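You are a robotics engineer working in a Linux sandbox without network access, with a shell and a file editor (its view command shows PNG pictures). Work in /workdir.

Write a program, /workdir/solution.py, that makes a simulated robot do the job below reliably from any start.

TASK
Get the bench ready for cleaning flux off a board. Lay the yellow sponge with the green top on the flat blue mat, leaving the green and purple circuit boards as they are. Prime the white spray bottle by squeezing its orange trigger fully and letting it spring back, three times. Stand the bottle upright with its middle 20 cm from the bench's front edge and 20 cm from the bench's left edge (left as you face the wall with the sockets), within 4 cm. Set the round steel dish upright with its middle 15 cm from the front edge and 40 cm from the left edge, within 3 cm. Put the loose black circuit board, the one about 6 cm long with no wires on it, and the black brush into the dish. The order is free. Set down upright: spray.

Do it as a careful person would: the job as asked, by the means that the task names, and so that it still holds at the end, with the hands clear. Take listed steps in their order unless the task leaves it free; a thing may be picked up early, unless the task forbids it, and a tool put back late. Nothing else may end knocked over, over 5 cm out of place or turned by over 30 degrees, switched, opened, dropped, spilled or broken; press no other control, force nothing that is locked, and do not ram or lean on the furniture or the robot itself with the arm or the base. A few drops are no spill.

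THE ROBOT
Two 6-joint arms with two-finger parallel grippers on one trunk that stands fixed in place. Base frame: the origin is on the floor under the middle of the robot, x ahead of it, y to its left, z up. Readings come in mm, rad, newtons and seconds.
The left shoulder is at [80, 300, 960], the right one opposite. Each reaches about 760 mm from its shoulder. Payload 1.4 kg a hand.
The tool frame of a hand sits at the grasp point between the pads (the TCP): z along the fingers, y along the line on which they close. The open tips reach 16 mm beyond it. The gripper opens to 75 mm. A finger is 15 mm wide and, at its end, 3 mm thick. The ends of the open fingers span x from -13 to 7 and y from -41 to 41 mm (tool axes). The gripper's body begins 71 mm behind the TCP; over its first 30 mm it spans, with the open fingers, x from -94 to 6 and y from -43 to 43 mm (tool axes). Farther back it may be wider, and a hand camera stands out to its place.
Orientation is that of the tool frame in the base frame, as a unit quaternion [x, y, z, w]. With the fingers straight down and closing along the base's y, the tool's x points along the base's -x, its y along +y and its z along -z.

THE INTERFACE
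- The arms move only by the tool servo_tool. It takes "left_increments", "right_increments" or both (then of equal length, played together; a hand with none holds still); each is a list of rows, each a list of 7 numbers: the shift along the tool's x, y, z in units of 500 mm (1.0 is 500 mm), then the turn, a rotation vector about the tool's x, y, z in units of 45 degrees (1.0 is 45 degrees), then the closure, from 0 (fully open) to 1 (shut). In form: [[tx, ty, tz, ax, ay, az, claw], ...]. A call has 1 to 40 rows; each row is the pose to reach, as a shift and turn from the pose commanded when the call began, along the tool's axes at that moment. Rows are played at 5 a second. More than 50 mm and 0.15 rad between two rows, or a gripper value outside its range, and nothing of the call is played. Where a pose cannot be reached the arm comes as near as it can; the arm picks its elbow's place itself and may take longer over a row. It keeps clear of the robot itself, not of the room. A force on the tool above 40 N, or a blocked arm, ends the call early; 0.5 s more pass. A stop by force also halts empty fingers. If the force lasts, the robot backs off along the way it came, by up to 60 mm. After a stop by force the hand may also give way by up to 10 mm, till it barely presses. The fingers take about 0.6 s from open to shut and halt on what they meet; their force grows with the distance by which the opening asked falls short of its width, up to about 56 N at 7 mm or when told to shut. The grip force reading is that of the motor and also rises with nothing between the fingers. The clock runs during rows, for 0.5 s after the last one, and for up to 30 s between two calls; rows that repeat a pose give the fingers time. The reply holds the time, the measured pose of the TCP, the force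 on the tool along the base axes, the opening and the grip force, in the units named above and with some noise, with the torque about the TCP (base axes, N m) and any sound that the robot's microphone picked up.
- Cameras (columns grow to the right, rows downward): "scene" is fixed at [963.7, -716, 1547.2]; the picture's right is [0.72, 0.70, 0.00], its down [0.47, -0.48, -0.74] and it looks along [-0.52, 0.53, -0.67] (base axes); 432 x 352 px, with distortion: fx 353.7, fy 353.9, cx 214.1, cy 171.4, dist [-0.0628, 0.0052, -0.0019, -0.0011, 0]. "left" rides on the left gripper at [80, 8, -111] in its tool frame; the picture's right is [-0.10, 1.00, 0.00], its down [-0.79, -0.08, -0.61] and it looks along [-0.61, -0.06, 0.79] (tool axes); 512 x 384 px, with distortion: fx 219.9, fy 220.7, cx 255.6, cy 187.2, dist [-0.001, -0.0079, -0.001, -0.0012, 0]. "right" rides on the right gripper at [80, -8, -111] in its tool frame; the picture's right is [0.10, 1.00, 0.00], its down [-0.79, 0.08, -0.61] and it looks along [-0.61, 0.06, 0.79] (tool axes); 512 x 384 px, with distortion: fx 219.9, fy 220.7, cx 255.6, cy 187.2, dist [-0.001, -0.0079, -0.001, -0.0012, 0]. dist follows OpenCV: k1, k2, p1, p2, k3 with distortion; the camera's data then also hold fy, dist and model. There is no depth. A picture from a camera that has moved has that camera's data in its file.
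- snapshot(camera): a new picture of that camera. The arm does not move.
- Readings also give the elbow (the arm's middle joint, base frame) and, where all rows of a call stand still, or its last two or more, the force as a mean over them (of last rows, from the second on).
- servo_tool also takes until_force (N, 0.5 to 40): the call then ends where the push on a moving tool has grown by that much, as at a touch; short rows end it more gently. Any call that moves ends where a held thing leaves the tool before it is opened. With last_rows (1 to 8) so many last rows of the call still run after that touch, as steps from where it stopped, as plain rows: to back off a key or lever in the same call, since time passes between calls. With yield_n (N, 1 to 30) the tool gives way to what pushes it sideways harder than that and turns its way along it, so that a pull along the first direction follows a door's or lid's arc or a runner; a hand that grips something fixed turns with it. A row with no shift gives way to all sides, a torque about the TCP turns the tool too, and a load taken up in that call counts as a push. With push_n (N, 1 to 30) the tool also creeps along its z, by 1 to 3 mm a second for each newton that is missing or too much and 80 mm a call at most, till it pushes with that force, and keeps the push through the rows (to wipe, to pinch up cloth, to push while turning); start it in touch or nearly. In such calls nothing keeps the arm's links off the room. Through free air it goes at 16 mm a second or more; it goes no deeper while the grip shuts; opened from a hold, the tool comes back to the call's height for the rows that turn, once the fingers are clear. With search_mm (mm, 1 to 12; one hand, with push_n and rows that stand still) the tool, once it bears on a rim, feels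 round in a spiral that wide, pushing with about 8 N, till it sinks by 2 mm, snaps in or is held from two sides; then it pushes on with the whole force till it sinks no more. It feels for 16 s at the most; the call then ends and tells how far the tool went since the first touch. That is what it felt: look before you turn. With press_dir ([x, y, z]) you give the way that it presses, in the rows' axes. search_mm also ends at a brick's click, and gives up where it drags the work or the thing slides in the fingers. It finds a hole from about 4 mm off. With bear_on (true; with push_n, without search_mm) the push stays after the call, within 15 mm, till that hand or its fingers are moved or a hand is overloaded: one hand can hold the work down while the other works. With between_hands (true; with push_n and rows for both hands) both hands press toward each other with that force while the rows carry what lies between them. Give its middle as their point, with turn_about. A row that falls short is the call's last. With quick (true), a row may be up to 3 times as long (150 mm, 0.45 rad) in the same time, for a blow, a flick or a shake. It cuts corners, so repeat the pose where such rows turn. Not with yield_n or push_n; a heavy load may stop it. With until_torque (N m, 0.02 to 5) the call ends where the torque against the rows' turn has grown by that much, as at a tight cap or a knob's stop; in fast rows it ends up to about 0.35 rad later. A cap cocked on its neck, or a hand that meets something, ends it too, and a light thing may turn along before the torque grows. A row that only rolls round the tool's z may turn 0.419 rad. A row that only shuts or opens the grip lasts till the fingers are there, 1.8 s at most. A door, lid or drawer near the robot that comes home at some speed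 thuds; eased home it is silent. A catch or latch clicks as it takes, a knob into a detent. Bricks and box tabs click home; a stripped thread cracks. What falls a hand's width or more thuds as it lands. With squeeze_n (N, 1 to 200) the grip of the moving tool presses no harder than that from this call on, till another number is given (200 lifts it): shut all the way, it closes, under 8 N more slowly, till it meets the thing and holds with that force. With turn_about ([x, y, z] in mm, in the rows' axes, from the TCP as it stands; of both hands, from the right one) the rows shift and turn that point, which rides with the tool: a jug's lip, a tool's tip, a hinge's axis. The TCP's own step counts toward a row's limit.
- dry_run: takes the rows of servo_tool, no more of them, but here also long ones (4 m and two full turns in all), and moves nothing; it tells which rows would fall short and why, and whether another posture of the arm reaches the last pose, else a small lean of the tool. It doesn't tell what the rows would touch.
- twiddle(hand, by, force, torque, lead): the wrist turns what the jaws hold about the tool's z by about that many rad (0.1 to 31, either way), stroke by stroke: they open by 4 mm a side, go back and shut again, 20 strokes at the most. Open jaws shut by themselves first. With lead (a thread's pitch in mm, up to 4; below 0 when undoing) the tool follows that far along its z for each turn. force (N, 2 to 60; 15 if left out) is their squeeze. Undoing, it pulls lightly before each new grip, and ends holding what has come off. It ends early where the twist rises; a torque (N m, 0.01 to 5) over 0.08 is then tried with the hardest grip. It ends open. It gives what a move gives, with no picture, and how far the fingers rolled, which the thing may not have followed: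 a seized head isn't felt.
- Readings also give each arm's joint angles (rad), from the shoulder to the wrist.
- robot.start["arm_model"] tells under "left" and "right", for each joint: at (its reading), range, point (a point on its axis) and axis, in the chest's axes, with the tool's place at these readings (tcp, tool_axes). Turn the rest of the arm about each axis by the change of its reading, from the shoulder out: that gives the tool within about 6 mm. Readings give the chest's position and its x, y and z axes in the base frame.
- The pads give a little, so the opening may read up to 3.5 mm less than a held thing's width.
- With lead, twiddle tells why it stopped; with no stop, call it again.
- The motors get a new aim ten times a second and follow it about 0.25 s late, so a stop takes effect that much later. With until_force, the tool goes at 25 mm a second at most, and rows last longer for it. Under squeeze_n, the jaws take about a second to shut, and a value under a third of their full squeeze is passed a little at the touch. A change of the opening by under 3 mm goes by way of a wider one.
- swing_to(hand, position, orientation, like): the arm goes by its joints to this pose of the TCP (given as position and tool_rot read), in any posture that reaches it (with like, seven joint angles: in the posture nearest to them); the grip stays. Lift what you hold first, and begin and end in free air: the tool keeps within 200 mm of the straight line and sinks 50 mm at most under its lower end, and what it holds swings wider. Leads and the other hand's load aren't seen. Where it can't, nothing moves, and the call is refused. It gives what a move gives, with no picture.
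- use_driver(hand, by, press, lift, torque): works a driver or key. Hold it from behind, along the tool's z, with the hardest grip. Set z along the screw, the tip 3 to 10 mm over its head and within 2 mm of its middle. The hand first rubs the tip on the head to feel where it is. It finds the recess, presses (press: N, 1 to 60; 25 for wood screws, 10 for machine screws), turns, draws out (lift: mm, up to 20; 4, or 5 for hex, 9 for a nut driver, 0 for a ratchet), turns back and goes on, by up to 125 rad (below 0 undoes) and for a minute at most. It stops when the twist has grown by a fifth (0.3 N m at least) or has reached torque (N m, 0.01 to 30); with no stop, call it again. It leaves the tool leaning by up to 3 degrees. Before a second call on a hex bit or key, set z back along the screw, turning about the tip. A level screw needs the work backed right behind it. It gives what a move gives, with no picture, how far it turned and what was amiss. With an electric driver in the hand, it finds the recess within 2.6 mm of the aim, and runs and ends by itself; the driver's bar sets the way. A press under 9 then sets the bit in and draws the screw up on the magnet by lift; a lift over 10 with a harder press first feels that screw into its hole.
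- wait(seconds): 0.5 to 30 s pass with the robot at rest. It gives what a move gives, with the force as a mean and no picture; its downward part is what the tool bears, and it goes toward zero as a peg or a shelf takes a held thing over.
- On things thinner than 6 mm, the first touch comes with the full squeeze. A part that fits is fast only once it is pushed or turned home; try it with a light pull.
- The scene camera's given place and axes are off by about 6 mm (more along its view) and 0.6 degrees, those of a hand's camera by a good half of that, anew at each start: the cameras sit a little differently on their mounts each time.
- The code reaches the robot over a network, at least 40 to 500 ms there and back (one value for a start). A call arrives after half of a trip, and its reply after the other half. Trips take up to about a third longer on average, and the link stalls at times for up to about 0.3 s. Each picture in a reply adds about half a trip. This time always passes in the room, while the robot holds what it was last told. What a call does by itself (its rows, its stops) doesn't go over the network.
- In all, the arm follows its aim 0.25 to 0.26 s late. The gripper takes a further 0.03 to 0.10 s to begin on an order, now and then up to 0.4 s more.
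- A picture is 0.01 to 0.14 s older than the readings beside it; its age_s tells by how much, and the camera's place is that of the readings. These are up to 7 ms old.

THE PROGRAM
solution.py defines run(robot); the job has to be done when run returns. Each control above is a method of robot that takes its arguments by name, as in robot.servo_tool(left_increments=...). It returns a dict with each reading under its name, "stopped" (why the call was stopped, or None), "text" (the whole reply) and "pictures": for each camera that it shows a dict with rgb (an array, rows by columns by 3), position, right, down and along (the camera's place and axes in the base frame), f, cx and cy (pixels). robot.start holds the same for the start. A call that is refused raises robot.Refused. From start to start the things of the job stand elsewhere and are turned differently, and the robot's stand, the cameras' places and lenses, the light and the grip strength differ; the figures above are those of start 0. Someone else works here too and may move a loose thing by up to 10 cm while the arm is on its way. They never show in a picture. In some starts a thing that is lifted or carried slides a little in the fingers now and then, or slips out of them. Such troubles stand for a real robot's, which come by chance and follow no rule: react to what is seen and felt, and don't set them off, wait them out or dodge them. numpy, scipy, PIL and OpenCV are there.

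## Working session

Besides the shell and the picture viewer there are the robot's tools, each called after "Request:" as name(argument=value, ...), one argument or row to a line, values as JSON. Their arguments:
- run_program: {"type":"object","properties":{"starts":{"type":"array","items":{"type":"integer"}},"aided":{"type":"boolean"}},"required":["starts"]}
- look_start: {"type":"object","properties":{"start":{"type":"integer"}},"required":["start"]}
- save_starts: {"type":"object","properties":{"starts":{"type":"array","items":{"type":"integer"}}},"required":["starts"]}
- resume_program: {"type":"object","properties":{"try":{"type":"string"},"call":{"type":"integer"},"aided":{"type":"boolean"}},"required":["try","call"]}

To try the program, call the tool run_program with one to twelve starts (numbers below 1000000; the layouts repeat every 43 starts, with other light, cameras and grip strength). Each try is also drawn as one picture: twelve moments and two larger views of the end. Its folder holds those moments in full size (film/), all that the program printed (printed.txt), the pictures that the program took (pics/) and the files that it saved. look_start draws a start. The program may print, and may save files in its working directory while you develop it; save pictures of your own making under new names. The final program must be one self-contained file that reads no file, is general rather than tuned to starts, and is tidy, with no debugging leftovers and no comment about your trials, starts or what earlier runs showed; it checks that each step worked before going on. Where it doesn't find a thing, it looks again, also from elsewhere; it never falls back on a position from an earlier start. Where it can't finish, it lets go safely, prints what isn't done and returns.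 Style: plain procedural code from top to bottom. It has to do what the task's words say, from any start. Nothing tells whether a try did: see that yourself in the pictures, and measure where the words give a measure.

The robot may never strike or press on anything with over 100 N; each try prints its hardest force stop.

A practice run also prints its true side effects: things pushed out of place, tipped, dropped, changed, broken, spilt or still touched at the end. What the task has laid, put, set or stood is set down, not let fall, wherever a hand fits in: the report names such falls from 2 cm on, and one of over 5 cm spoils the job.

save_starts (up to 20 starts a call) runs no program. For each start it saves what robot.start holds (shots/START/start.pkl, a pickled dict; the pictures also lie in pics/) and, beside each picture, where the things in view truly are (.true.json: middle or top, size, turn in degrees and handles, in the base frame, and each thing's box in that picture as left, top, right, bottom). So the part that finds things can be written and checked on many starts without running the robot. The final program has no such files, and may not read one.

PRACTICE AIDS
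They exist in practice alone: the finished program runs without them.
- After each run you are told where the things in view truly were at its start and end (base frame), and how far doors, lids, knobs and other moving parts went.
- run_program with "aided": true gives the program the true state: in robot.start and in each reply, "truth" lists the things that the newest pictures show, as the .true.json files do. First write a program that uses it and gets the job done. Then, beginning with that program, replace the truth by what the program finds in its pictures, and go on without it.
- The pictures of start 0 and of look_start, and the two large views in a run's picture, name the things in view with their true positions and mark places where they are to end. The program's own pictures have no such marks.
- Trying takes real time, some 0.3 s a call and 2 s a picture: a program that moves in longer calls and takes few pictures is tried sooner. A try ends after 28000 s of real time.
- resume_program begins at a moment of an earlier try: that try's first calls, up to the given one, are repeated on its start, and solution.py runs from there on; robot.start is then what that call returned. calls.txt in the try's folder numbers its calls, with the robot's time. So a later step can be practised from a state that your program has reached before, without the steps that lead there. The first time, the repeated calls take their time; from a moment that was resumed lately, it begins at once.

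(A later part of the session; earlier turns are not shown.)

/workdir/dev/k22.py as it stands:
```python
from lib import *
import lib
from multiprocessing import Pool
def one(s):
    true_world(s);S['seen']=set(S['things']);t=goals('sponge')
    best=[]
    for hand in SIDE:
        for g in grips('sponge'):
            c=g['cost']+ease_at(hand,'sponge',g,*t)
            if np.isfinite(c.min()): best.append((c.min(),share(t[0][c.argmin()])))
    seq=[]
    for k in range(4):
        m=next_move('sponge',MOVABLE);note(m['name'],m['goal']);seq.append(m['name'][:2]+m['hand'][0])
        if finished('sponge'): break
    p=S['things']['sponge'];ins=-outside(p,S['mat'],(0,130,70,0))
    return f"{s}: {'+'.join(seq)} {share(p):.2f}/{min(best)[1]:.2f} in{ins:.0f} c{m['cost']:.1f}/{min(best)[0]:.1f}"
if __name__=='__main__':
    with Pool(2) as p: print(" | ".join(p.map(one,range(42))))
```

```bash
cd /workdir; cat src/30_pic* src/40_bench*
```

```text
# ---------------------------------------------------------------- pictures


def camera_axes(picture):
    u, _, v = np.linalg.svd(np.array([picture["right"], picture["down"], picture["along"]], float).T)
    return u @ v


def make_view(name, picture):
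    """A picture with its lens and its camera's given place; a hand's camera is placed in the tool frame."""
    view = {"name": name, "rgb": picture["rgb"].astype(np.float32), "dist": np.array(picture.get("dist", np.zeros(5)), float),
            "K": np.array([[picture["f"], 0, picture["cx"]], [0, picture.get("fy", picture["f"]), picture["cy"]], [0, 0, 1]])}
    place, axes = np.array(picture["position"], float), camera_axes(picture)
    if name in SIDE:
        if name not in S["mount"]:
            p, R, _ = chain(name, joints(name))
            S["mount"][name] = R.T @ (place - p), R.T @ axes
        R = axes @ S["mount"][name][1].T
        view["q"] = angles(name, place - R @ S["mount"][name][0], R)[0]
        place, axes = S["mount"][name]
    view["given"] = place, axes
    view["place"], view["axes"] = camera_pose(view)
    view["covered"] = robot_in(view)
    return view


def robot_in(view):
    """Which pixels show the robot's own arms and hands."""
    covered = np.zeros(view["rgb"].shape[:2], np.uint8)
    for hand in SIDE:
        p, R, arm = true_chain(hand, view["q"] if hand == view["name"] else joints(hand))
        balls = hand_balls(S["reply"][hand + "_grip_width"])
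        points, radii = np.vstack([p + balls[:, :3] @ R.T, arm]), np.r_[balls[:, 3] + 4, np.full(len(arm), 40)]
        if hand == view["name"]:
            inward = np.array([0, (OPEN - S["reply"][hand + "_grip_width"]) / 2, 0])
            for outline, offset in zip(HAND_OUTLINE, (inward, -inward, 0)):
                cv2.fillPoly(covered, [np.round(project(view, p + (outline + offset) @ R.T)).astype(np.int32)], 1)
            covered = grown(covered, 13).astype(np.uint8)
            continue
        depths = (points - view["place"]) @ view["axes"][:, 2]
        for pixel, radius, depth in zip(np.round(project(view, points)).astype(int), radii, depths):
            if depth > radius:
                cv2.circle(covered, tuple(pixel.tolist()), int(view["K"][0, 0] * radius / depth) + 1, 1, -1)
    return covered > 0


def look(name):
    return make_view(name, S["robot"].snapshot(camera=name)["pictures"][name])


def camera_pose(view, error=None):
    place, axes = view["given"]
    if view["name"] == "scene":
        error = S["scene"] if error is None else error
        return place + axes @ error[3:], axes @ spin(error[:3])
    error = S["arm"][view["name"]] if error is None else error
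    p, R, _ = true_chain(view["name"], view["q"], error)
    return p + R @ (place + error[15:18]), R @ axes @ spin(error[12:15])


def project(view, points):
    """Pixels of points in space; what lies behind the camera comes out far outside the picture."""
    X = (np.asarray(points, float) - view["place"]) @ view["axes"]
    depth = np.maximum(X[..., 2], 1e-3)
    x, y = X[..., 0] / depth, X[..., 1] / depth
    k1, k2, p1, p2, k3 = view["dist"]
    r2 = np.minimum(x * x + y * y, 2.5)
    gain = 1 + k1 * r2 + k2 * r2 ** 2 + k3 * r2 ** 3
    tame = x * x + y * y < 2.5
    u = x * gain + tame * (2 * p1 * x * y + p2 * (r2 + 2 * x * x))
    v = y * gain + tame * (p1 * (r2 + 2 * y * y) + 2 * p2 * x * y)
    K = view["K"]
    return np.clip(np.stack([K[0, 0] * u + K[0, 2], K[1, 1] * v + K[1, 2]], -1), -9999, 9999)


def rays(view, pixels):
    """Lines of sight of pixels, in the camera's axes, with depth 1."""
    flat = cv2.undistortPoints(np.asarray(pixels, float).reshape(-1, 1, 2), view["K"], view["dist"]).reshape(-1, 2)
    return np.c_[flat, np.ones(len(flat))]


def on_level(view, pixels, z):
    d = rays(view, pixels) @ view["axes"].T
    return view["place"] + d * ((z - view["place"][2]) / np.minimum(d[:, 2], -1e-3))[:, None]


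def sample(image, pixels):
    at = [pixels[..., 1], pixels[..., 0]]
    if image.ndim == 2:
        return map_coordinates(image, at, order=1, mode="nearest")
    return np.stack([map_coordinates(image[..., k], at, order=1, mode="nearest") for k in range(3)], -1)


def in_sight(view, pixels):
    """Which pixels lie in the picture and are not covered."""
    rows, columns = view["rgb"].shape[:2]
    u, v = np.round(pixels[..., 0]).astype(int), np.round(pixels[..., 1]).astype(int)
    inside = (u >= 1) & (u < columns - 1) & (v >= 1) & (v < rows - 1)
    return inside & ~view["covered"][np.clip(v, 0, rows - 1), np.clip(u, 0, columns - 1)]


def top_view(view, z, low, high, step):
    """The picture laid on a level plane: colours, which of them are seen, and each one's place. Rows run along x."""
    x, y = np.meshgrid(np.arange(low[0], high[0], step), np.arange(low[1], high[1], step), indexing="ij")
    places = np.stack([x, y, np.full(x.shape, z)], -1)
    pixels = project(view, places)
    return sample(view["rgb"], pixels), in_sight(view, pixels), places


def blobs(mask, least):
    """The connected parts of a mask, the largest first."""
    _, labels, stats, _ = cv2.connectedComponentsWithStats(mask.astype(np.uint8))
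    order = 1 + np.argsort(-stats[1:, 4])
    return [labels == k for k in order if stats[k, 4] >= least]


def opened(mask, size):
    return cv2.morphologyEx(mask.astype(np.uint8), cv2.MORPH_OPEN, np.ones((size, size), np.uint8)) > 0


def grown(mask, size):
    return cv2.dilate(mask.astype(np.uint8), np.ones((size, size), np.uint8)) > 0


def box_of(points):
    """Middle and direction (x, y, yaw) of the smallest rectangle round points, and its length and width."""
    (x, y), (a, b), angle = cv2.minAreaRect(np.ascontiguousarray(points[:, :2], np.float32))
    yaw = np.radians(angle) + (np.pi / 2 if b > a else 0)
    return np.array([x, y, wrap(yaw, np.pi)]), max(a, b), min(a, b)


def corners(pose, size, z):
    signs = np.array([[1, 1], [-1, 1], [-1, -1], [1, -1]])
    return np.c_[pose[:2] + (signs * size / 2) @ turn(2, pose[2])[:2, :2].T, np.full(4, z)]


def edge_points(view, image, a, b, inner, reach, count=12):
    """Pixels near the line from a to b where the image brightens most sharply on the way out from the inner point."""
    line = np.linspace(a, b, count + 2)[1:-1]
    along = (b - a) / np.linalg.norm(b - a)
    outward = np.cross(along, UP) * np.sign(np.cross(along, UP) @ (a - inner))
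    middle = project(view, line)
    tangent = project(view, line + along) - middle
    normal = tangent[:, ::-1] * [1, -1] / (np.linalg.norm(tangent, axis=1)[:, None] + 1e-9)
    normal *= np.sign((normal * (project(view, line + outward) - middle)).sum(1))[:, None]
    steps = np.arange(-reach - 1.5, reach + 1.6, 0.25)
    across = middle[:, None] + steps[:, None] * normal[:, None]
    slope = 4 * np.gradient(sample(image, across), axis=1)
    found = []
    for k in np.flatnonzero(in_sight(view, across).all(1)):
        j = slope[k].argmax()
        if 6 <= j < len(steps) - 6 and slope[k, j] > 6:
            weight = np.maximum(slope[k, j - 5:j + 6] - 0.4 * slope[k, j], 0)
            found.append(weight @ across[k, j - 5:j + 6] / weight.sum())
    return np.reshape(found, (-1, 2))


def hue_of(rgb):
    """Hue (degrees), saturation and brightness."""
    hsv = cv2.cvtColor(np.ascontiguousarray(rgb, np.float32), cv2.COLOR_RGB2HSV)
    return hsv[..., 0], hsv[..., 1], hsv[..., 2]


def mat_blue(rgb):
    hue, saturation, value = hue_of(rgb)
    return (hue > 180) & (hue < 228) & (saturation > 0.16) & (value > 45)


# ---------------------------------------------------------------- the bench, the mat and the arms' errors


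def find_mat(view):
    """The mat's middle and direction, or None."""
    rgb, seen, places = top_view(view, MAT_TOP, (250, -600), (1000, 600), 2.0)
    for blob in blobs(opened(mat_blue(rgb) & seen, 5), 3000):
        pose, length, width = box_of(places[blob])
        if abs(length - MAT_SIZE[0]) < 25 and abs(width - MAT_SIZE[1]) < 25:
            return pose
    return None


def rim_strength(view, places, outward):
    """How much places look like the bench's dark rim, and which of them are seen."""
    gray = np.log(view["rgb"].mean(2) + 10)
    inside, on, beyond = [sample(gray, project(view, places + k * outward)) for k in (-7, 0, 7)]
    sharp = np.abs(inside + beyond - 2 * on) + 0.5 * np.abs(inside - beyond)
    seen = in_sight(view, project(view, places))
    return np.minimum(sharp * (inside > on), 0.35) * seen, seen


def find_front(view, mat):
    """A point on the bench's front edge, just left of the mat, and the direction toward the bench's back; or None."""
    best, found = 0.1, None
    for yaw in np.radians(np.arange(-12, 12.1, 0.5)):
        back, left = heading(yaw), heading(yaw + np.pi / 2)
        starts = np.r_[mat[:2], BENCH] + 150 * left - np.arange(100, mat[0] - 200, 2.0)[:, None] * back
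        strength, seen = rim_strength(view, starts[:, None] - np.linspace(0, 750, 90)[:, None] * left, -back)
        score = strength.sum(1) / np.maximum(seen.sum(1), 45)
        if score.max() > best:
            best, found = score.max(), np.r_[starts[score.argmax(), :2], yaw]
    return found


def find_corner(views):
    """Where the front edge ends and a second edge runs back from it, in all views together; or None."""
    back, left = heading(S["bench"][2]), heading(S["bench"][2] + np.pi / 2)
    starts = on_bench(0, 100) + np.arange(0, 700, 2.0)[:, None] * left
    front = np.sum([rim_strength(view, starts, -back) for view in views], 0)
    front = front[0] / np.maximum(front[1], 1)
    side = np.sum([rim_strength(view, starts[:, None] + np.linspace(5, 400, 60)[:, None] * back, left) for view in views], (0, 3))
    side = side[0] / np.maximum(side[1], 60)
    score = [side[k] * (front[k - 30:k].mean() - front[k:k + 30].mean()) for k in range(30, len(starts) - 30)]
    return np.r_[starts[30 + np.argmax(score), :2], S["bench"][2]] if max(score) > 0.005 else None


def on_bench(from_front, from_left, bench=None):
    bench = S["bench"] if bench is None else bench
    return np.r_[bench[:2], BENCH] + from_front * heading(bench[2]) + from_left * heading(bench[2] - np.pi / 2)


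def guide_lines(mat, bench, eye):
    """The mat's four edges as they stand out against the bench from the eye, and the bench's front and left edge."""
    a = corners(mat, MAT_SIZE, MAT_TOP)
    lines = np.stack([a, np.roll(a, -1, 0)], 1)
    middles = lines.mean(1)
    lines[((middles - a.mean(0)) * (eye - middles))[:, :2].sum(1) > 0, :, 2] = BENCH + 1
    ends = [on_bench(0, 1000, bench), on_bench(0, 0, bench), on_bench(450, 0, bench)]
    return np.concatenate([lines, [ends[:2], ends[1:]]])


def trace_guides(view, reach):
    """For each guide line, the lines of sight to points on it."""
    smooth = cv2.GaussianBlur(view["rgb"], (0, 0), 0.6)
    lines = guide_lines(S["mat"], S["bench"], view["place"])
    inner = np.r_[S["mat"][:2], BENCH]
    found = [edge_points(view, smooth[..., 0], a, b, inner, reach) for a, b in lines[:4]]
    found += [edge_points(view, -smooth.mean(2), a, b, inner, reach, 24) for a, b in lines[4:]]
    return [rays(view, pixels) if len(pixels) >= 3 else np.zeros((0, 3)) for pixels in found]


def find_fingertips(views):
    """Lines of sight to the two open fingertips, which stay dark in all pictures of a hand's camera."""
    bright = np.sort([view["rgb"].mean(2) for view in views], 0)[-2:].mean(0)
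    rows, columns = bright.shape
    band = bright[int(0.36 * rows):int(0.55 * rows), int(0.3 * columns):int(0.7 * columns)]
    level = 0.55 * np.percentile(band, 8) + 0.45 * np.percentile(band, 60)
    place, axes = views[0]["given"]
    own = dict(views[0], place=place, axes=axes)
    tips = []
    for u, v in np.round(project(own, FINGERTIPS)).astype(int):
        patch = cv2.resize(bright[v - 12:v + 12, u - 12:u + 12], None, fx=4, fy=4, interpolation=cv2.INTER_LINEAR)
        dark = blobs(patch < level, 100)
        if not dark:
            tips.append([u, v])
            continue
        row, column = np.nonzero(dark[0])
        tips.append([u - 12.375 + column[row < row.min() + 8].mean() / 4, v - 12.5 + row.min() / 4])
    return rays(own, tips)


def adjust(views, tips, misfit):
    """Finds the errors of arms and cameras and the places of mat and bench that fit all views best."""
    start = np.concatenate([S["arm"]["left"], S["arm"]["right"], S["scene"], S["mat"], S["bench"]])
    mean = np.concatenate([ARM_MEAN, ARM_MEAN, np.zeros(6), S["mat"], S["bench"]])
    spread = np.concatenate([ARM_SPREAD, ARM_SPREAD, [0.007] * 3 + [3, 3, 6], [30, 30, 0.1] * 2])
    part = {"left": slice(0, 18), "right": slice(18, 36), "scene": slice(36, 42)}
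    known = {}

    def residuals(scaled):
        x = mean + scaled * spread
        out = []
        for k, view in enumerate(views):
            error = x[part[view["name"]]]
            key = (k, error.tobytes(), x[42:].tobytes())
            if key not in known:
                off = misfit(view, *camera_pose(view, error), x[42:45], x[45:48])
                known[key] = off / (1 + off ** 2) ** 0.3
            out.append(known[key])
        for hand, sight in tips.items():
            error, (place, axes) = x[part[hand]], S["mount"][hand]
            X = (FINGERTIPS - place - error[15:18]) @ axes @ spin(error[12:15])
            out.append(500 * (X / X[:, 2:] - sight)[:, :2].ravel())
        return np.concatenate(out + [scaled])

    x = mean + spread * least_squares(residuals, (start - mean) / spread, ftol=1e-4, max_nfev=20).x
    S["arm"], S["scene"], S["mat"], S["bench"] = {"left": x[:18], "right": x[18:36]}, x[36:42], x[42:45], x[45:48]
    for view in views:
        view["place"], view["axes"] = camera_pose(view)


def guide_misfit(view, place, axes, mat, bench):
    """How far (pixels) the traced points lie from their guide lines."""
    lines = guide_lines(mat, bench, view["place"])
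    normals = np.cross(lines[:, 0] - place, lines[:, 1] - place) @ axes
    normals *= view["K"][0, 0] / np.hypot(normals[:, 0], normals[:, 1])[:, None]
    return np.concatenate([sights @ normal for sights, normal in zip(view["guides"], normals)])


def patch_misfit(view, place, axes, mat, bench):
    """How far (in steps of 4 pixels) the outline of the blue patch lies from that of the mat."""
    X = (corners(mat, MAT_SIZE, MAT_TOP) - place) @ axes
    ways = turn(2, np.arange(4) * np.pi / 4)[:, :2, 0].T
    wanted, found = X[:, :2] / X[:, 2:] @ ways, view["patch"][:, :2] @ ways
    return np.r_[wanted.max(0) - found.max(0), wanted.min(0) - found.min(0)] * view["K"][0, 0] / 4


def calibrate(scene, views):
    """Fits the errors of arms and cameras to views of the mat and the bench's edges. Tells whether that worked."""
    tips = {hand: find_fingertips([view for view in views if view["name"] == hand]) for hand in SIDE}
    mat, whole = corners(S["mat"], MAT_SIZE, MAT_TOP), [scene]
    scene["patch"] = rays(scene, project(scene, mat))  # the mat's place is so far the one that this camera gave
    for view in views:
        view["place"], view["axes"] = camera_pose(view)
        outline = project(view, mat)
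        near = cv2.fillPoly(np.zeros(view["rgb"].shape[:2], np.uint8), [np.round(outline).astype(np.int32)], 1) > 0
        parts = [blob for blob in blobs(opened(mat_blue(view["rgb"]), 3), near.sum() / 3) if (blob & near).any()]
        if parts and in_sight(view, outline).all():
            view["patch"] = rays(view, np.argwhere(parts[0])[:, ::-1])
            whole.append(view)
    views = [scene] + views
    adjust(whole, tips, patch_misfit)
    for reach, edges in ((8, 5), (4, 5), (3, 6)):
        if edges == 6:
            corner = find_corner(views)
            if corner is None:
                return False
            S["bench"] = corner
        for view in views:
            view["place"], view["axes"] = camera_pose(view)
            view["guides"] = trace_guides(view, min(reach, 4) if view is scene else reach)[:edges]
        adjust(views, tips, guide_misfit)
    for hand in SIDE:
        off = np.concatenate([guide_misfit(v, v["place"], v["axes"], S["mat"], S["bench"]) for v in views if v["name"] == hand])
        report("calibration", hand, len(off), np.median(np.abs(off)).round(2), np.percentile(np.abs(off), 90).round(2))  # debug
        if len(off) < 120 or np.median(np.abs(off)) > 0.8:
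            return False
    return True


def survey_poses(hand, blank, seed):
    """Joint angles, far apart from each other, from which the hand's camera sees the whole mat or the bench's front."""
    rng = np.random.default_rng(seed)
    mat = corners(S["mat"], MAT_SIZE + 10, MAT_TOP)
    front = np.array([on_bench(0, k) for k in ((-230, -100, 30) if hand == "left" else (400, 550, 700))])
    pools = [[], []]
    for _ in range(6000):
        p = rng.uniform([230, foot(hand)[1] - 330, 870], [680, foot(hand)[1] + 200 + 130 * (hand == "right"), 1050])
        R = aim(rng.uniform(-1.2, 1.2), rng.uniform(-0.1, 1.1), rng.uniform(-1.3, 1.3))
        q, room = solve(hand, p, R)
        if room < 10 or R[2, 2] > -0.4 or cramped(q):
            continue
        view = dict(blank, q=q)
        view["place"], view["axes"] = camera_pose(view)
        for pool, marks in zip(pools, (mat, front)):
            X = (marks - view["place"]) @ view["axes"]
            u, v = X[:, 0] / np.maximum(X[:, 2], 1), X[:, 1] / np.maximum(X[:, 2], 1)
            framed = (X[:, 2] > 50) & (X[:, 2] < 600) & (np.abs(u) < 1.0) & (v > -0.72) & (v < -0.2 + 0.7 * np.maximum(np.abs(u) - 0.3, 0))
            if framed.all() and len(pool) < 60 and clearance(hand, q) > 45 and not hidden(view["place"], marks):
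                pool.append(q)
    chosen = []
    for pool, count in zip(pools, (5, 3)):
        for _ in range(min(count, len(pool))):
            chosen.append(max(pool, key=lambda q: min([np.abs(q - other).sum() for other in chosen], default=q[1])))
    return sorted(chosen, key=lambda q: q[5])


def hidden(eye, marks):
    """Whether the bottle stands between the eye and any of the marks."""
    if "bottle" not in S["things"]:
        return False
    way = np.linspace(eye, np.vstack([marks, marks.mean(0)]), 40).reshape(-1, 3)
    return ((np.linalg.norm(way[:, :2] - S["things"]["bottle"][:2], axis=1) < 60) & (way[:, 2] < BENCH + 235)).any()


def survey(seed):
    """Both hands look at the mat and the bench's edges, and the errors of arms and cameras are fitted to that."""
    views = []
    for hand in SIDE:
        own = [look(hand)]
        for q in survey_poses(hand, own[0], seed):
            if travel(hand, q):
                own.append(look(hand))
        park(hand)
        views += own
    return calibrate(look("scene"), views)
```

```bash
cd /workdir; cat src/50_things* src/60_view*
```

```text
# ---------------------------------------------------------------- finding things


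def prism(outline, width):
    """A convex part from its side outline (along, height) and its width."""
    return np.array([(x, side * width / 2, BENCH + z) for x, z in outline for side in (-1, 1)], float)


def block(x0, x1, width, z0, z1):
    return prism([(x0, z0), (x1, z0), (x1, z1), (x0, z1)], width)


def drum(radius, z0, z1):
    return np.vstack([radius * heading(np.arange(12) * np.pi / 6) + (BENCH + z) * UP for z in (z0, z1)])


# Each thing as convex parts, with whether each shows the thing's colour (0.5: it may); then its length, width and height from above.
MODELS = {
    "bottle": ([(drum(16, 163, 183), 1), (drum(10.5, 183, 196), 1), (block(45, 58, 16, 209, 225), 1),
                (prism([(33, 202), (40, 203), (47, 178), (40, 177)], 13), 1), (prism([(40, 177), (47, 178), (45, 157), (39, 157)], 13), 1),
                (prism([(-33, 212), (-26, 222), (5, 224), (5, 196), (-18, 194)], 22), 0),
                (prism([(5, 224), (44, 226), (44, 208), (5, 196)], 22), 0),
                (prism([(-38, 184), (-33, 212), (-18, 194)], 20), 0), (drum(13, 138, 163), 0)], 36, 36, 173),
    "sponge": ([(block(-47, 47, 54, 25, 32), 1), (block(-42, 42, 64, 25, 32), 1)], 94, 64, 30),
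    "board": ([(block(-26, 26, 28, 8.5, 11), 1), (block(-26, 26, 28, -4, 8), 0.5)], 52, 29, 9),
    "brush": ([(prism([(-68, 0), (-68, 5), (66, 21), (67, 16)], 10), 1), (prism([(37, 0), (68, 2), (66, 21), (35, 17)], 11), 1)], 136, 14, 10),
    "green": ([(block(-35, 35, 46, 4, 7), 1)], 70, 46, 6),
    "purple": ([(block(-22, 22, 32, 4, 6), 1)], 44, 32, 6)}
SURE = {"bottle": 0.62, "sponge": 0.8, "board": 0.6, "brush": 0.62, "green": 0.7, "purple": 0.6, "dish": 0.4}
RIM, RIM_TOP, FLOOR, FLOOR_TOP = 74.3, BENCH + 42, 65.5, BENCH + 10
HULLS = {"bottle": [drum(42, 0, 95), np.vstack([drum(42, 80, 95), drum(17, 140, 195)]), block(-40, 60, 24, 182, 226)], "dish": [drum(77, 0, 43)],
         "sponge": [block(-48, 48, 66, 0, 34)], "brush": [block(-70, 70, 14, 0, 20)], "board": [block(-27, 27, 30, 0, 13)],
         "green": [block(-37, 37, 50, 4, 8)], "purple": [block(-24, 24, 36, 4, 7)]}
# What may hide a thing, or be taken for it.
HIDDEN_BY = {"bottle": [], "purple": ["bottle"], "green": ["bottle"], "sponge": ["bottle", "green"], "dish": ["bottle"],
             "brush": ["bottle", "sponge", "dish"], "board": ["bottle", "green", "purple", "sponge", "dish", "brush"]}


def ramp(values, low, high):
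    return np.clip((values - low) / (high - low), 0, 1)


def colours_of(name, view):
    """How much each pixel shows the colour of a thing, from 0 to 1; for a hand's camera, as it may look in various lights."""
    rgb, close = view["rgb"], view["name"] != "scene"
    hue, saturation, value = hue_of(rgb)
    pale = rgb[(saturation < 0.35) & (value > 60) & (value < 240)]
    balanced = rgb * (pale.mean() / pale.mean(0)) if len(pale) > 500 else rgb
    hue, saturation, value = hue_of(balanced)
    if name in IN_DISH:
        size = 2 * int(view["K"][0, 0] * (35 / 160 if close else 35 / 800)) + 1
        around = cv2.morphologyEx(cv2.blur(value, (3, 3)), cv2.MORPH_CLOSE, np.ones((size, size), np.uint8))
        levels = [(0.25, 0.18), (0.35, 0.26), (0.5, 0.38), (0.66, 0.52)] if close else [(0.55, 0.33)]
        return [ramp(value / (around + 1), *level) * ramp(saturation * value, 45, 25) for level in levels]
    middle, spread, least = {"bottle": (31, 13, 0.4), "sponge": (130, 35, 0.15), "green": (135, 35, 0.15), "purple": (270, 35, 0.15)}[name]

    def tinted(hue, saturation):
        return ramp(np.abs(hue - middle), spread + 6, spread) * ramp(saturation, least, 1.7 * least)

    plain = tinted(hue, saturation) * ramp(value, 10, 22)
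    if name == "bottle" and close:
        glaring = ramp(rgb[..., 0], 235, 248) * ramp(np.abs(hue - 42), 28, 22) * ramp(saturation, 0.15, 0.3)
        return [plain, np.maximum(plain, glaring)]
    if name == "sponge" and close:
        hue, saturation, value = hue_of(cv2.GaussianBlur(balanced, (0, 0), 1.5))
        shaded = tinted(hue, saturation) * ramp(saturation * value, 1.5, 3.5) * ramp(value, 30, 22)
        return [plain, np.maximum(plain, shaded)]
    return [plain]


def filled(image, size):
    """The image with its gaps up to this size closed."""
    padded = np.pad(image.astype(np.float32), size)
    return cv2.morphologyEx(padded, cv2.MORPH_CLOSE, cv2.getStructuringElement(cv2.MORPH_ELLIPSE, (size, size)))[size:-size, size:-size]


def speckled(view, pose):
    """How much a board's top shows bright parts among dark ones, from 0 to 1."""
    x, y = grid(np.linspace(-21, 21, 29), np.linspace(-9, 9, 13))
    gray = np.log(sample(view["rgb"], project(view, placed(np.c_[x, y, 0 * x + BENCH + 11], pose))).mean(-1) + 10)
    return ramp(np.percentile(gray, 90) - np.percentile(gray, 15), 0.2, 0.7)


def stands_out(view, pose):
    """How much a brush's handle is darker than what lies on both sides of it, from 0 to 1."""
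    along = np.linspace(-60, 30, 19)
    line = placed(np.c_[along, 0 * along, BENCH + 10.5 + 0.12 * along], pose)
    middle = project(view, line)
    normal = (middle[-1] - middle[0])[::-1] * [1, -1] / (np.linalg.norm(middle[-1] - middle[0]) + 1e-9)
    reach = 11 * view["K"][0, 0] / np.maximum((line - view["place"]) @ view["axes"][:, 2], 20) + 1
    pixels = middle + np.multiply.outer([-1, 0, 1], np.outer(reach, normal))
    one, bar, other = sample(np.log(view["rgb"].mean(2) + 10), pixels)
    seen = in_sight(view, pixels).all(0)
    return ramp((ramp(np.minimum(one, other) - bar, 0.1, 0.4) * seen).sum() / max(seen.sum(), 12), 0.15, 0.55)


def placed(points, pose, lift=0.0):
    return points @ turn(2, pose[2]).T + [pose[0], pose[1], lift]


def without(view, names):
    """The view with these things marked as hiding what lies behind them."""
    covered = view["covered"].astype(np.uint8)
    for name in names:
        for hull in HULLS[name] if name in S["things"] else []:
            pixels = project(view, placed(hull, S["things"][name], IN_DISH[name] if in_dish(name) else 0.0))
            if np.abs(pixels).max() < 3000:
                cv2.fillConvexPoly(covered, cv2.convexHull(np.round(pixels).astype(np.int32)), 1)
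    return dict(view, covered=covered > 0)


def matcher(name, view, colour, near):
    """A function that tells how well the thing covers its colour in the picture (0 to 1), at a pose close to this one.

    A fourth number in the pose lifts the thing.
    """
    parts = MODELS[name][0]
    lift = MAT_TOP - BENCH if name in ("sponge", "board", "brush") and on_mat(near) else 0.0
    around = placed(np.vstack([part for part, _ in parts]), near, lift)
    around = project(view, np.vstack([around + 16 * way for way in heading(np.arange(8) * np.pi / 4)]
                                     + [placed(drum(60, 157, 225), near)] * (name == "bottle")))
    corner, step = around.min(0), np.sqrt(np.prod(np.ptp(around, axis=0))) / 130 + 1e-3
    columns, rows = np.clip(np.ptp(around, axis=0) / step, 8, 500).astype(int)
    pixels = corner + step * np.stack(np.meshgrid(np.arange(columns), np.arange(rows)), -1)
    window = cv2.fillConvexPoly(np.zeros((rows, columns), np.uint8), cv2.convexHull(((around - corner) / step).astype(np.int32)), 1)
    seen = window * in_sight(view, pixels)
    shown = sample(colour, pixels) * seen
    if name == "board":
        shown = filled(shown, 31) * seen
    blur = max(0.7 / step, 1.0)

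    def match(pose):
        canvas = np.zeros((rows, columns), np.uint8)
        solids = [(placed(part, pose, lift + pose[3:].sum()), shade) for part, shade in parts]
        for points, shade in sorted(solids, key=lambda solid: -np.linalg.norm(solid[0].mean(0) - view["place"])):
            hull = cv2.convexHull(np.round(16 * (project(view, points) - corner) / step).clip(-30000, 30000).astype(np.int32))
            cv2.fillConvexPoly(canvas, hull, int(2 * shade), cv2.LINE_8, 4)
        drawn = cv2.GaussianBlur((canvas == 2).astype(np.float32), (0, 0), blur)
        whole, drawn, counted = (drawn ** 2).sum(), drawn * seen * (canvas != 1), shown * (canvas != 1)
        return 2 * (drawn * counted).sum() / (max((drawn ** 2).sum(), 0.7 * whole) + (counted ** 2).sum() + 1)

    return match


def rim_matcher(view):
    """As matcher, for the dish: how sharply its rim and the edge of its floor stand out."""
    gray = cv2.GaussianBlur(np.log(view["rgb"].mean(2) + 15), (0, 0), 0.7)
    slope = np.stack([cv2.Sobel(gray, cv2.CV_32F, 1, 0) / 8, cv2.Sobel(gray, cv2.CV_32F, 0, 1) / 8])
    slope /= np.hypot(*slope) + 0.04
    turned = [cv2.GaussianBlur(image, (0, 0), 0.7) for image in (slope[0] ** 2 - slope[1] ** 2, 2 * slope[0] * slope[1])]
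    ring = heading(np.arange(60) * np.pi / 30)

    def match(pose):
        total = 0.0
        for radius, z, weight in ((RIM, RIM_TOP, 0.65), (FLOOR, FLOOR_TOP, 0.35)):
            pixels = project(view, pose[..., None, :] * [1, 1, 0] + radius * ring + z * UP)
            tangent = np.roll(pixels, 1, -2) - np.roll(pixels, -1, -2)
            angle = 2 * np.arctan2(tangent[..., 1], tangent[..., 0])
            seen = in_sight(view, pixels)
            across = -np.cos(angle) * sample(turned[0], pixels) - np.sin(angle) * sample(turned[1], pixels)
            total += weight * (np.sign(across) * np.sqrt(np.abs(across)) * seen).sum(-1) / np.maximum(seen.sum(-1), 40)
        return total

    return match


def polish(match, pose, reach):
    """The pose near this one that matches best, and its match."""
    simplex = np.vstack([pose, pose + reach * np.diag([1, 1, 0.03, 1][:len(pose)])])
    options = {"initial_simplex": simplex, "xatol": 0.1, "fatol": 1e-3, "maxfev": 40 * len(pose)}
    best = minimize(lambda x: -match(x), pose, method="Nelder-Mead", options=options)
    return best.x, -best.fun


def on_mat(pose, margin=0.0):
    return "mat" in S and (np.abs((pose[:2] - S["mat"][:2]) @ turn(2, S["mat"][2])[:2, :2]) < MAT_SIZE / 2 - margin).all()


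def work_area(places):
    """Which places lie on the free part of the bench."""
    if "bench" not in S:
        return np.ones(places.shape[:-1], bool)
    back, left = np.moveaxis((places[..., :2] - S["bench"][:2]) @ turn(2, S["bench"][2])[:2, :2], -1, 0)
    return (back > 10) & (back < 430) & ((left < -12) | (not S["calibrated"]))


def peaks(score, count, spacing):
    found = []
    for _ in range(count):
        row, column = np.unravel_index(score.argmax(), score.shape)
        found.append((row, column))
        score = score.copy()
        score[max(row - spacing, 0):row + spacing, max(column - spacing, 0):column + spacing] = -1
    return found


def guesses(name, view, colour, low, high):
    """Rough poses at which a patch of the thing's colour and size lies."""
    _, length, width, height = MODELS[name]
    flat, seen, places = top_view(dict(view, rgb=colour), BENCH + height, np.subtract(low, 90), np.add(high, 90), 3.0)
    flat = filled(flat * seen, 9 if name == "board" else 1)
    offsets = np.stack(np.meshgrid(*[np.arange(-81, 82, 3.0)] * 2, indexing="ij"), -1)
    yaws = np.arange(1 if name == "bottle" else 18) * np.pi / 18
    scores = []
    for yaw in yaws:
        out = (np.abs(offsets @ turn(2, yaw)[:2, :2]) - [length / 2, width / 2]).max(-1)
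        inner, outer = (out < 0).astype(np.float32), (out < 12).astype(np.float32)
        scores.append(2 * cv2.filter2D(flat, -1, inner) / (inner.sum() + cv2.filter2D(flat, -1, outer)))
    best = np.max(scores, 0) * work_area(places) * ((places[..., :2] >= low) & (places[..., :2] <= high)).all(-1)
    return [np.r_[places[at][:2], yaws[np.argmax(scores, 0)[at]]] for at in peaks(best, 6, 10) if best[at] > max(0.25, 0.7 * best.max())]


def prepared(name, view):
    """Pairs of the view without what hides the thing or looks like it, and the thing's colour in it."""
    covered = view["covered"]
    if name in IN_DISH and view["name"] != "scene":  # the bench's rim is as dark as they are
        pixels = np.stack(np.meshgrid(*[np.arange(size) for size in covered.shape[::-1]]), -1)
        covered = covered | ((on_level(view, pixels, BENCH)[:, :2] - S["bench"][:2]) @ heading(S["bench"][2])[:2] < 5).reshape(covered.shape)
    return [(without(dict(view, covered=covered & (colour < 0.5 if name == "bottle" else True)), HIDDEN_BY[name]), colour)
            for colour in colours_of(name, view)]


def locate(name, view, near=None, within=130.0):
    """The poses (x, y, yaw) at which one picture shows a thing, each with how well it matches, the best first."""
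    low, high = ((250, -750), (850, 600)) if near is None else (near[:2] - within, near[:2] + within)
    found = []
    if name == "dish":
        match = rim_matcher(without(view, HIDDEN_BY[name]))
        poses = np.stack(np.meshgrid(np.arange(low[0], high[0], 3.0), np.arange(low[1], high[1], 3.0), [0.0], indexing="ij"), -1)[:, :, 0]
        score = np.array([match(row) for row in poses]) * work_area(poses)
        found = [polish(match, poses[at], 2.0) for at in peaks(score, 4, 3)]
    for view, colour in prepared(name, view) if name != "dish" else []:
        for guess in guesses(name, view, colour, low, high) + [near] * (near is not None and name in MOVABLE):
            match = matcher(name, view, colour, guess)
            turns = {"bottle": np.arange(8) * np.pi / 4, "brush": [0, np.pi]}.get(name, [0])
            tries = sorted([guess + [0, 0, angle] for angle in turns], key=match)[-3:]
            pose = max([polish(match, pose, 6.0) for pose in tries], key=lambda entry: entry[1])[0]
            pose, score = polish(matcher(name, view, colour, pose), pose, 2.0)
            found.append((pose, score * (speckled(view, pose) if name == "board" else stands_out(view, pose) if name == "brush" else 1)))
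    return sorted([(pose, score) for pose, score in found if score > SURE[name] and work_area(pose)], key=lambda entry: -entry[1])


def fit_bottle(views, pose, across):
    """The bottle's pose from several views at once, and its match in the last, which alone sets its place across the hand."""
    start = np.r_[pose, 0]
    matches = [max([matcher("bottle", *pair, pose) for pair in prepared("bottle", view)], key=lambda match: polish(match, start, 6.0)[1])
               for view in views]

    def together(x):
        return np.mean([match(x) for match in matches]) - np.sum(((x - start) / [70, 70, 3, 50]) ** 2)

    fitted = polish(together, polish(together, start, 6.0)[0], 3.0)[0]
    best = max([fitted + step * np.r_[across, 0] for step in np.arange(-12, 12.1, 0.5)], key=matches[-1])
    return best[:3], matches[-1](best)


def refit_bottle(view, pose):
    """The bottle's pose from one view between the fingers, and its match."""
    start, fits = np.r_[pose, 0], []
    for pair in prepared("bottle", view):
        match = matcher("bottle", *pair, pose)
        fits.append(polish(lambda x: match(x) - np.sum(((x - start) / [70, 70, 3, 15]) ** 2), start, 5.0))
    fitted, score = max(fits, key=lambda fit: fit[1])
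    return fitted[:3], score


def locate_in_dish(name, view):
    """The pose at which the board (a patch of fine detail) or the brush (an evenly dark bar) shows in the dish; or None."""
    middle = S["things"]["dish"][:2]
    rgb, seen, _ = top_view(view, BENCH + IN_DISH[name] + 9, middle - 90, middle + 90, 1.0)
    gray = np.log(rgb.mean(2) + 10).astype(np.float32)

    def under(image, along, across):
        points = np.c_[along, across] @ np.swapaxes(turn(2, poses[:, 2])[:, :2, :2], 1, 2) + poses[:, None, :2] + 90
        return sample(image * seen, points[..., ::-1])

    if name == "board":
        x, y, yaw = grid(np.arange(-48, 49, 3.0), np.arange(-48, 49, 3.0), np.arange(36) * np.pi / 36)
        poses = np.c_[x, y, yaw][np.hypot(x, y) < 48]
        detail = ramp(np.sqrt(np.abs(cv2.cornerMinEigenVal(gray, 5))), 0.015, 0.05)
        score, enough = under(detail, *grid(np.linspace(-24, 24, 9), np.linspace(-13, 13, 6))).mean(1), 0.65
    else:
        aside, yaw = grid(np.arange(-26.0, 27), np.arange(60) * np.pi / 60)
        poses, along = aside[:, None] * heading(yaw + np.pi / 2) + np.outer(yaw, UP), np.arange(-66.0, 67)
        one, bar, other = [under(cv2.GaussianBlur(gray, (0, 0), 0.6), along, 0 * along + across) for across in (-9, 0, 9)]
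        darker = np.minimum(cv2.blur(one, (15, 1)), cv2.blur(other, (15, 1))) - cv2.dilate(bar, np.ones((1, 15)))
        score, enough = (ramp(darker, 0.04, 0.15) * (bar > 0)).mean(1), 0.5
    report("in dish", name, score.max())  # debug
    return poses[score.argmax()] + np.r_[middle, 0] if score.max() > enough else None


# ---------------------------------------------------------------- looking from close by


def viewpoints(name, spot, rather):
    """Hands, joint angles and camera places from which a thing at this spot is seen well, the best first."""
    found = []
    for hand in SIDE:
        place, axes = S["mount"][hand]
        sight = axes @ [0, -0.42, 1] / np.hypot(0.42, 1)
        distances = [270, 310] if name in ("dish", "brush") else [200, 230, 270, 320]
        aside, tilt, distance = grid(np.arange(-1.2, 1.3, 0.2), np.arange(-0.2, 1.2, 0.1), distances)
        azimuth = np.arctan2(*(spot - foot(hand))[1::-1]) + aside
        R = aim(azimuth, tilt)
        eye = spot - distance[:, None] * (R @ sight)
        q, room = solve(hand, eye - R @ place, R)
        cost = 0.3 * np.abs(aside) + distance / 200 + np.abs(tilt - (0.8 if name == "bottle" else 0.0)) - (hand == rather)
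        if name == "bottle" and name in S["things"]:
            cost += 0.7 * np.abs(np.cos(azimuth - S["things"][name][2]))
        usable = (room > 10) & ~cramped(q) & (clearance(hand, q) > (60 if name == "bottle" else 35))
        found += [(cost[k], hand, q[k], eye[k]) for k in np.flatnonzero(usable) if name == "bottle" or not hidden(eye[k], spot[None])]
    return [entry[1:] for entry in sorted(found, key=lambda entry: entry[0])]


def close_views(name, spot, count, rather=None):
    """Pictures of a spot, taken one after the other from places well apart."""
    choices = viewpoints(name, np.r_[spot[:2], BENCH + (185 if name == "bottle" else 15)], rather)
    for _ in range(count):
        if not choices:
            break
        hand, q, eye = choices[0]
        choices = [choice for choice in choices if np.linalg.norm(choice[2] - eye) > 90]
        if park(other_hand(hand)) and travel(hand, q):
            yield look(hand)


def other_hand(hand):
    return "left" if hand == "right" else "right"


def apart(a, b, period=2 * np.pi):
    """How far two poses are from each other; a turn counts by how far it moves a point 40 mm from the middle."""
    return np.hypot(np.linalg.norm((a - b)[:2]), 40 * wrap(a[2] - b[2], period))


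def note(name, pose):
    """Notes where a thing is now. What lies in the dish goes with it."""
    for other in contents() if name == "dish" else []:
        S["things"][other] = S["things"][other] + (pose - S["things"][name]) * [1, 1, 0]
    S["things"][name] = pose
    S["seen close"].discard(name)


def keep(name, pose, view):
    """Notes a sighting. One from afar does not replace one from close by that it bears out."""
    S["seen"].add(name)
    before = S["things"].get(name)
    if view["name"] == "scene" and name in S["seen close"] and np.linalg.norm((pose - before)[:2]) < 12:
        return
    if before is not None and name != "bottle":  # the others are handled the same both ways round
        pose = np.r_[pose[:2], before[2] + (name != "dish") * wrap(pose[2] - before[2], np.pi)]
    note(name, pose)
    if view["name"] != "scene":
        S["seen close"].add(name)


def spot_in(name, view, anywhere=False, within=130.0):
    """Looks for a thing in a picture, first where it was last seen. Tells whether it is there."""
    if name in MOVABLE:
        areas = [(S["things"][name], within)] if name in S["things"] else []
        areas += [(None, 0)] * anywhere
    else:
        areas = [(S["mat"], 110)]
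    empty = [pose for other, pose in S["empty"] if other == name and view["name"] == "scene"]
    for near, reach in areas:
        found = locate(name, view, near, reach)
        if near is None and name in IN_DISH:  # here and there, shadows and clutter look much like them
            least, farthest = (0.78, np.inf) if view["name"] == "scene" else (0.88, 330)
            found = [(pose, score) for pose, score in found if score > least and np.linalg.norm((pose - view["place"])[:2]) < farthest]
        if name in S["seen close"] and name in MOVABLE and name != "bottle":  # a shadow may match as well as the thing itself
            found.sort(key=lambda entry: 0.012 * min(apart(entry[0], S["things"][name], np.pi), 15) - entry[1])
        for pose, _ in found:
            if all(np.linalg.norm((pose - other)[:2]) > 15 for other in empty):
                keep(name, pose, view)
                return True
    return False


def confirm(name):
    """Looks with the hands' cameras where a thing was last seen. If it is not there, the scene camera is not believed there again."""
    pose = S["things"][name]
    if any(spot_in(name, view) for view in close_views(name, pose, 3)):
        return True
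    S["empty"].append((name, pose))
    S["seen"].discard(name)
    return False


def search(name):
    """Looks for a thing with the hands' cameras: where it was last seen, then all along the bench. Tells whether it is found."""
    spots = [(S["things"][name], 2)] if name in S["things"] else []
    if name in MOVABLE:
        spots += [(on_bench(back, right), 1) for back in (130, 300) for right in range(100, 1000, 200)]
    else:
        spots += [(S["mat"], 2)]
    return any(spot_in(name, view, True) for spot, count in spots for view in close_views(name, spot, count))


def look_into_dish():
    """Looks in the dish for the brush and the board, unless they have been seen elsewhere."""
    for view in close_views("dish", S["things"]["dish"], 4):
        spot_in("dish", view, within=36)
        for name in [name for name in ("brush", "board") if name not in S["seen"]]:
            pose = locate_in_dish(name, view)
            if pose is not None:
                keep(name, pose, view)
        if S["seen"] >= set(IN_DISH):
            break
```

```bash
cd /workdir/dev; time python3 k22.py
```

```text
0: spl 0.68/0.68 in14 c5.6/5.5 | 1: spl 0.77/0.77 in18 c4.9/4.8 | 2: spl 0.77/0.77 in18 c4.9/4.9 | 3: spl 0.77/0.77 in18 c5.0/4.9 | 4: spl 0.77/0.77 in18 c5.0/4.9 | 5: spl 0.77/0.77 in18 c5.1/4.9 | 6: spr 0.64/0.64 in10 c6.3/6.2 | 7: spr 0.64/0.77 in10 c6.8/4.8 | 8: spl 0.76/0.76 in18 c5.2/5.1 | 9: spl 0.77/0.77 in18 c4.8/4.8 | 10: spl 0.77/0.77 in18 c4.8/4.6 | 11: spl 0.77/0.77 in18 c4.9/4.8 | 12: spl 0.76/0.76 in18 c5.0/5.0 | 13: spl 0.77/0.77 in18 c4.9/4.9 | 14: spl 0.77/0.77 in18 c5.0/4.8 | 15: spl 0.77/0.77 in18 c4.9/4.9 | 16: spr 0.63/0.72 in10 c7.0/5.0 | 17: spl 0.77/0.77 in18 c4.9/4.9 | 18: spl 0.65/0.72 in14 c6.5/5.6 | 19: spl 0.77/0.77 in18 c4.9/4.9 | 20: spl 0.77/0.77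 in18 c4.8/4.5 | 21: spl 0.77/0.77 in18 c4.7/4.5 | 22: spr 0.63/0.65 in10 c7.5/6.9 | 23: spl 0.77/0.77 in18 c4.9/4.9 | 24: bol+spl 0.68/0.73 in14 c5.6/5.8 | 25: bol+spl 0.77/0.77 in18 c4.9/4.8 | 26: spl 0.76/0.77 in18 c6.9/4.8 | 27: spl 0.77/0.77 in18 c4.9/4.6 | 28: spr 0.64/0.76 in10 c6.4/4.8 | 29: spl 0.77/0.77 in18 c5.1/4.9 | 30: spl 0.64/0.77 in22 c11.0/4.9 | 31: spl 0.77/0.77 in18 c5.1/4.9 | 32: spl 0.77/0.77 in18 c4.8/4.8 | 33: spl 0.83/0.83 in22 c4.1/3.9 | 34: spl 0.76/0.76 in18 c5.0/4.9 | 35: spl 0.77/0.77 in18 c5.0/4.9 | 36: spl 0.77/0.77 in18 c4.5/4.5 | 37: spl 0.77/0.77 in18 c4.8/4.8 | 38: spl 0.77/0.77 in18 c6.6/4.8 | 39: bol+spl 0.77/0.77 in18 c5.1/4.8 | 40: spl 0.76/0.76 in18 c5.4/5.2 | 41: spl 0.77/0.77 in18 c4.8/4.6
real	1m33.431s
user	2m37.663s
sys	0m7.406s
```

```bash
cd /workdir; ls runs | tail -5; ls runs/035* | head -20; ls shots | head -50 | tr '\n' ' '; cat shots/0/pics/*scene*.true.json 2>/dev/null | head -c 3000 || ls shots/0
```

```text
035_start4036
035_start4037
035_start4038
035_start4039
035_start4040
runs/035_start4029:
calls.txt
film
film.png
joints.txt
log.pkl
pics
printed.txt
solution.py
state.pkl
trace.txt

runs/035_start4030:
calls.txt
film
film.png
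joints.txt
log.pkl
pics
printed.txt
0 1 10 11 12 13 14 15 16 17 18 19 2 20 21 22 23 24 25 26 27 28 29 3 30 31 32 33 34 35 36 37 38 39 4 40 41 5 6 7 8 9 {"time_s": 0.0, "things": [{"name": "sponge", "centre": [513.0, 57.0, 816.0], "corners": [[566.0, 67.0, 817.0], [523.0, 110.0, 803.0], [460.0, 46.0, 803.0], [503.0, 4.0, 803.0]], "top_z": 832.0, "box": [267, 148, 299, 168]}, {"name": "blue heat-proof board", "centre": [725.0, -20.0, 802.0], "size": [260.0, 140.0, 4.0], "yaw": -90.0, "tilt": 0, "foot_top_z": [800.0, 804.0], "box": [280, 173, 370, 249]}, {"name": "flux remover spray", "centre": [636.0, 261.0, 912.0], "size": [99.0, 52.0, 225.0], "yaw": -128.0, "tilt": 0, "foot_top_z": [800.0, 1025.0], "box": [332, 88, 380, 154]}, {"name": "flux remover spray trigger", "centre": [655.0, 285.0, 980.0], "handles": [[659.0, 290.0, 975.0]], "moves": "turns", "axis": [-0.79, 0.61, 0.0], "pivot": [653.0, 281.0, 1003.0], "now": -0.0, "shut_open": [0.0, 20.0], "box": [366, 98, 373, 111]}, {"name": "bench left corner", "top": [550.0, 70.0, 800.0], "size": [400.0, 280.0], "yaw": -90.0}, {"name": "parts dish", "centre": [473.0, -199.0, 821.0], "size": [150.0, 146.0, 42.0], "yaw": 140.0, "tilt": 0, "foot_top_z": [800.0, 842.0], "box": [193, 170, 246, 211]}, {"name": "spare controller board", "centre": [611.0, -364.0, 806.0], "size": [52.0, 29.0, 13.0], "yaw": -51.0, "tilt": 0, "foot_top_z": [800.0, 813.0], "box": [208, 249, 221, 267]}, {"name": "flux brush", "centre": [524.0, -516.0, 805.0], "size": [136.0, 12.0, 18.0], "yaw": -134.0, "tilt": 7, "foot_top_z": [788.0, 822.0], "box": [115, 270, 173, 279]}]}
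```

View /workdir/start0/pics/000_scene.png

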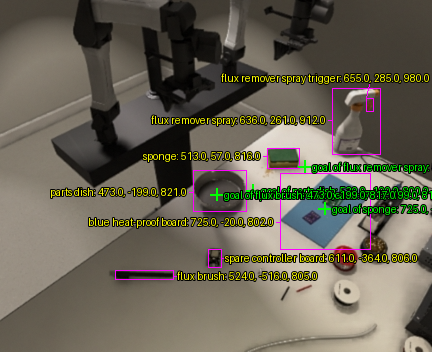

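```bash
cd /workdir; ls runs/035_start4029/film; python3 -c "
from PIL import Image
im=Image.open('runs/035_start4029/film.png');print(im.size)"; tail -20 runs/035_start4029/printed.txt
```

```text
00_0s.png
01_35s.png
02_65s.png
03_106s.png
04_145s.png
05_223s.png
06_280s.png
07_376s.png
08_460s.png
09_593s.png
10_661s.png
11_703s.png
(1280, 1000)
All done.
```

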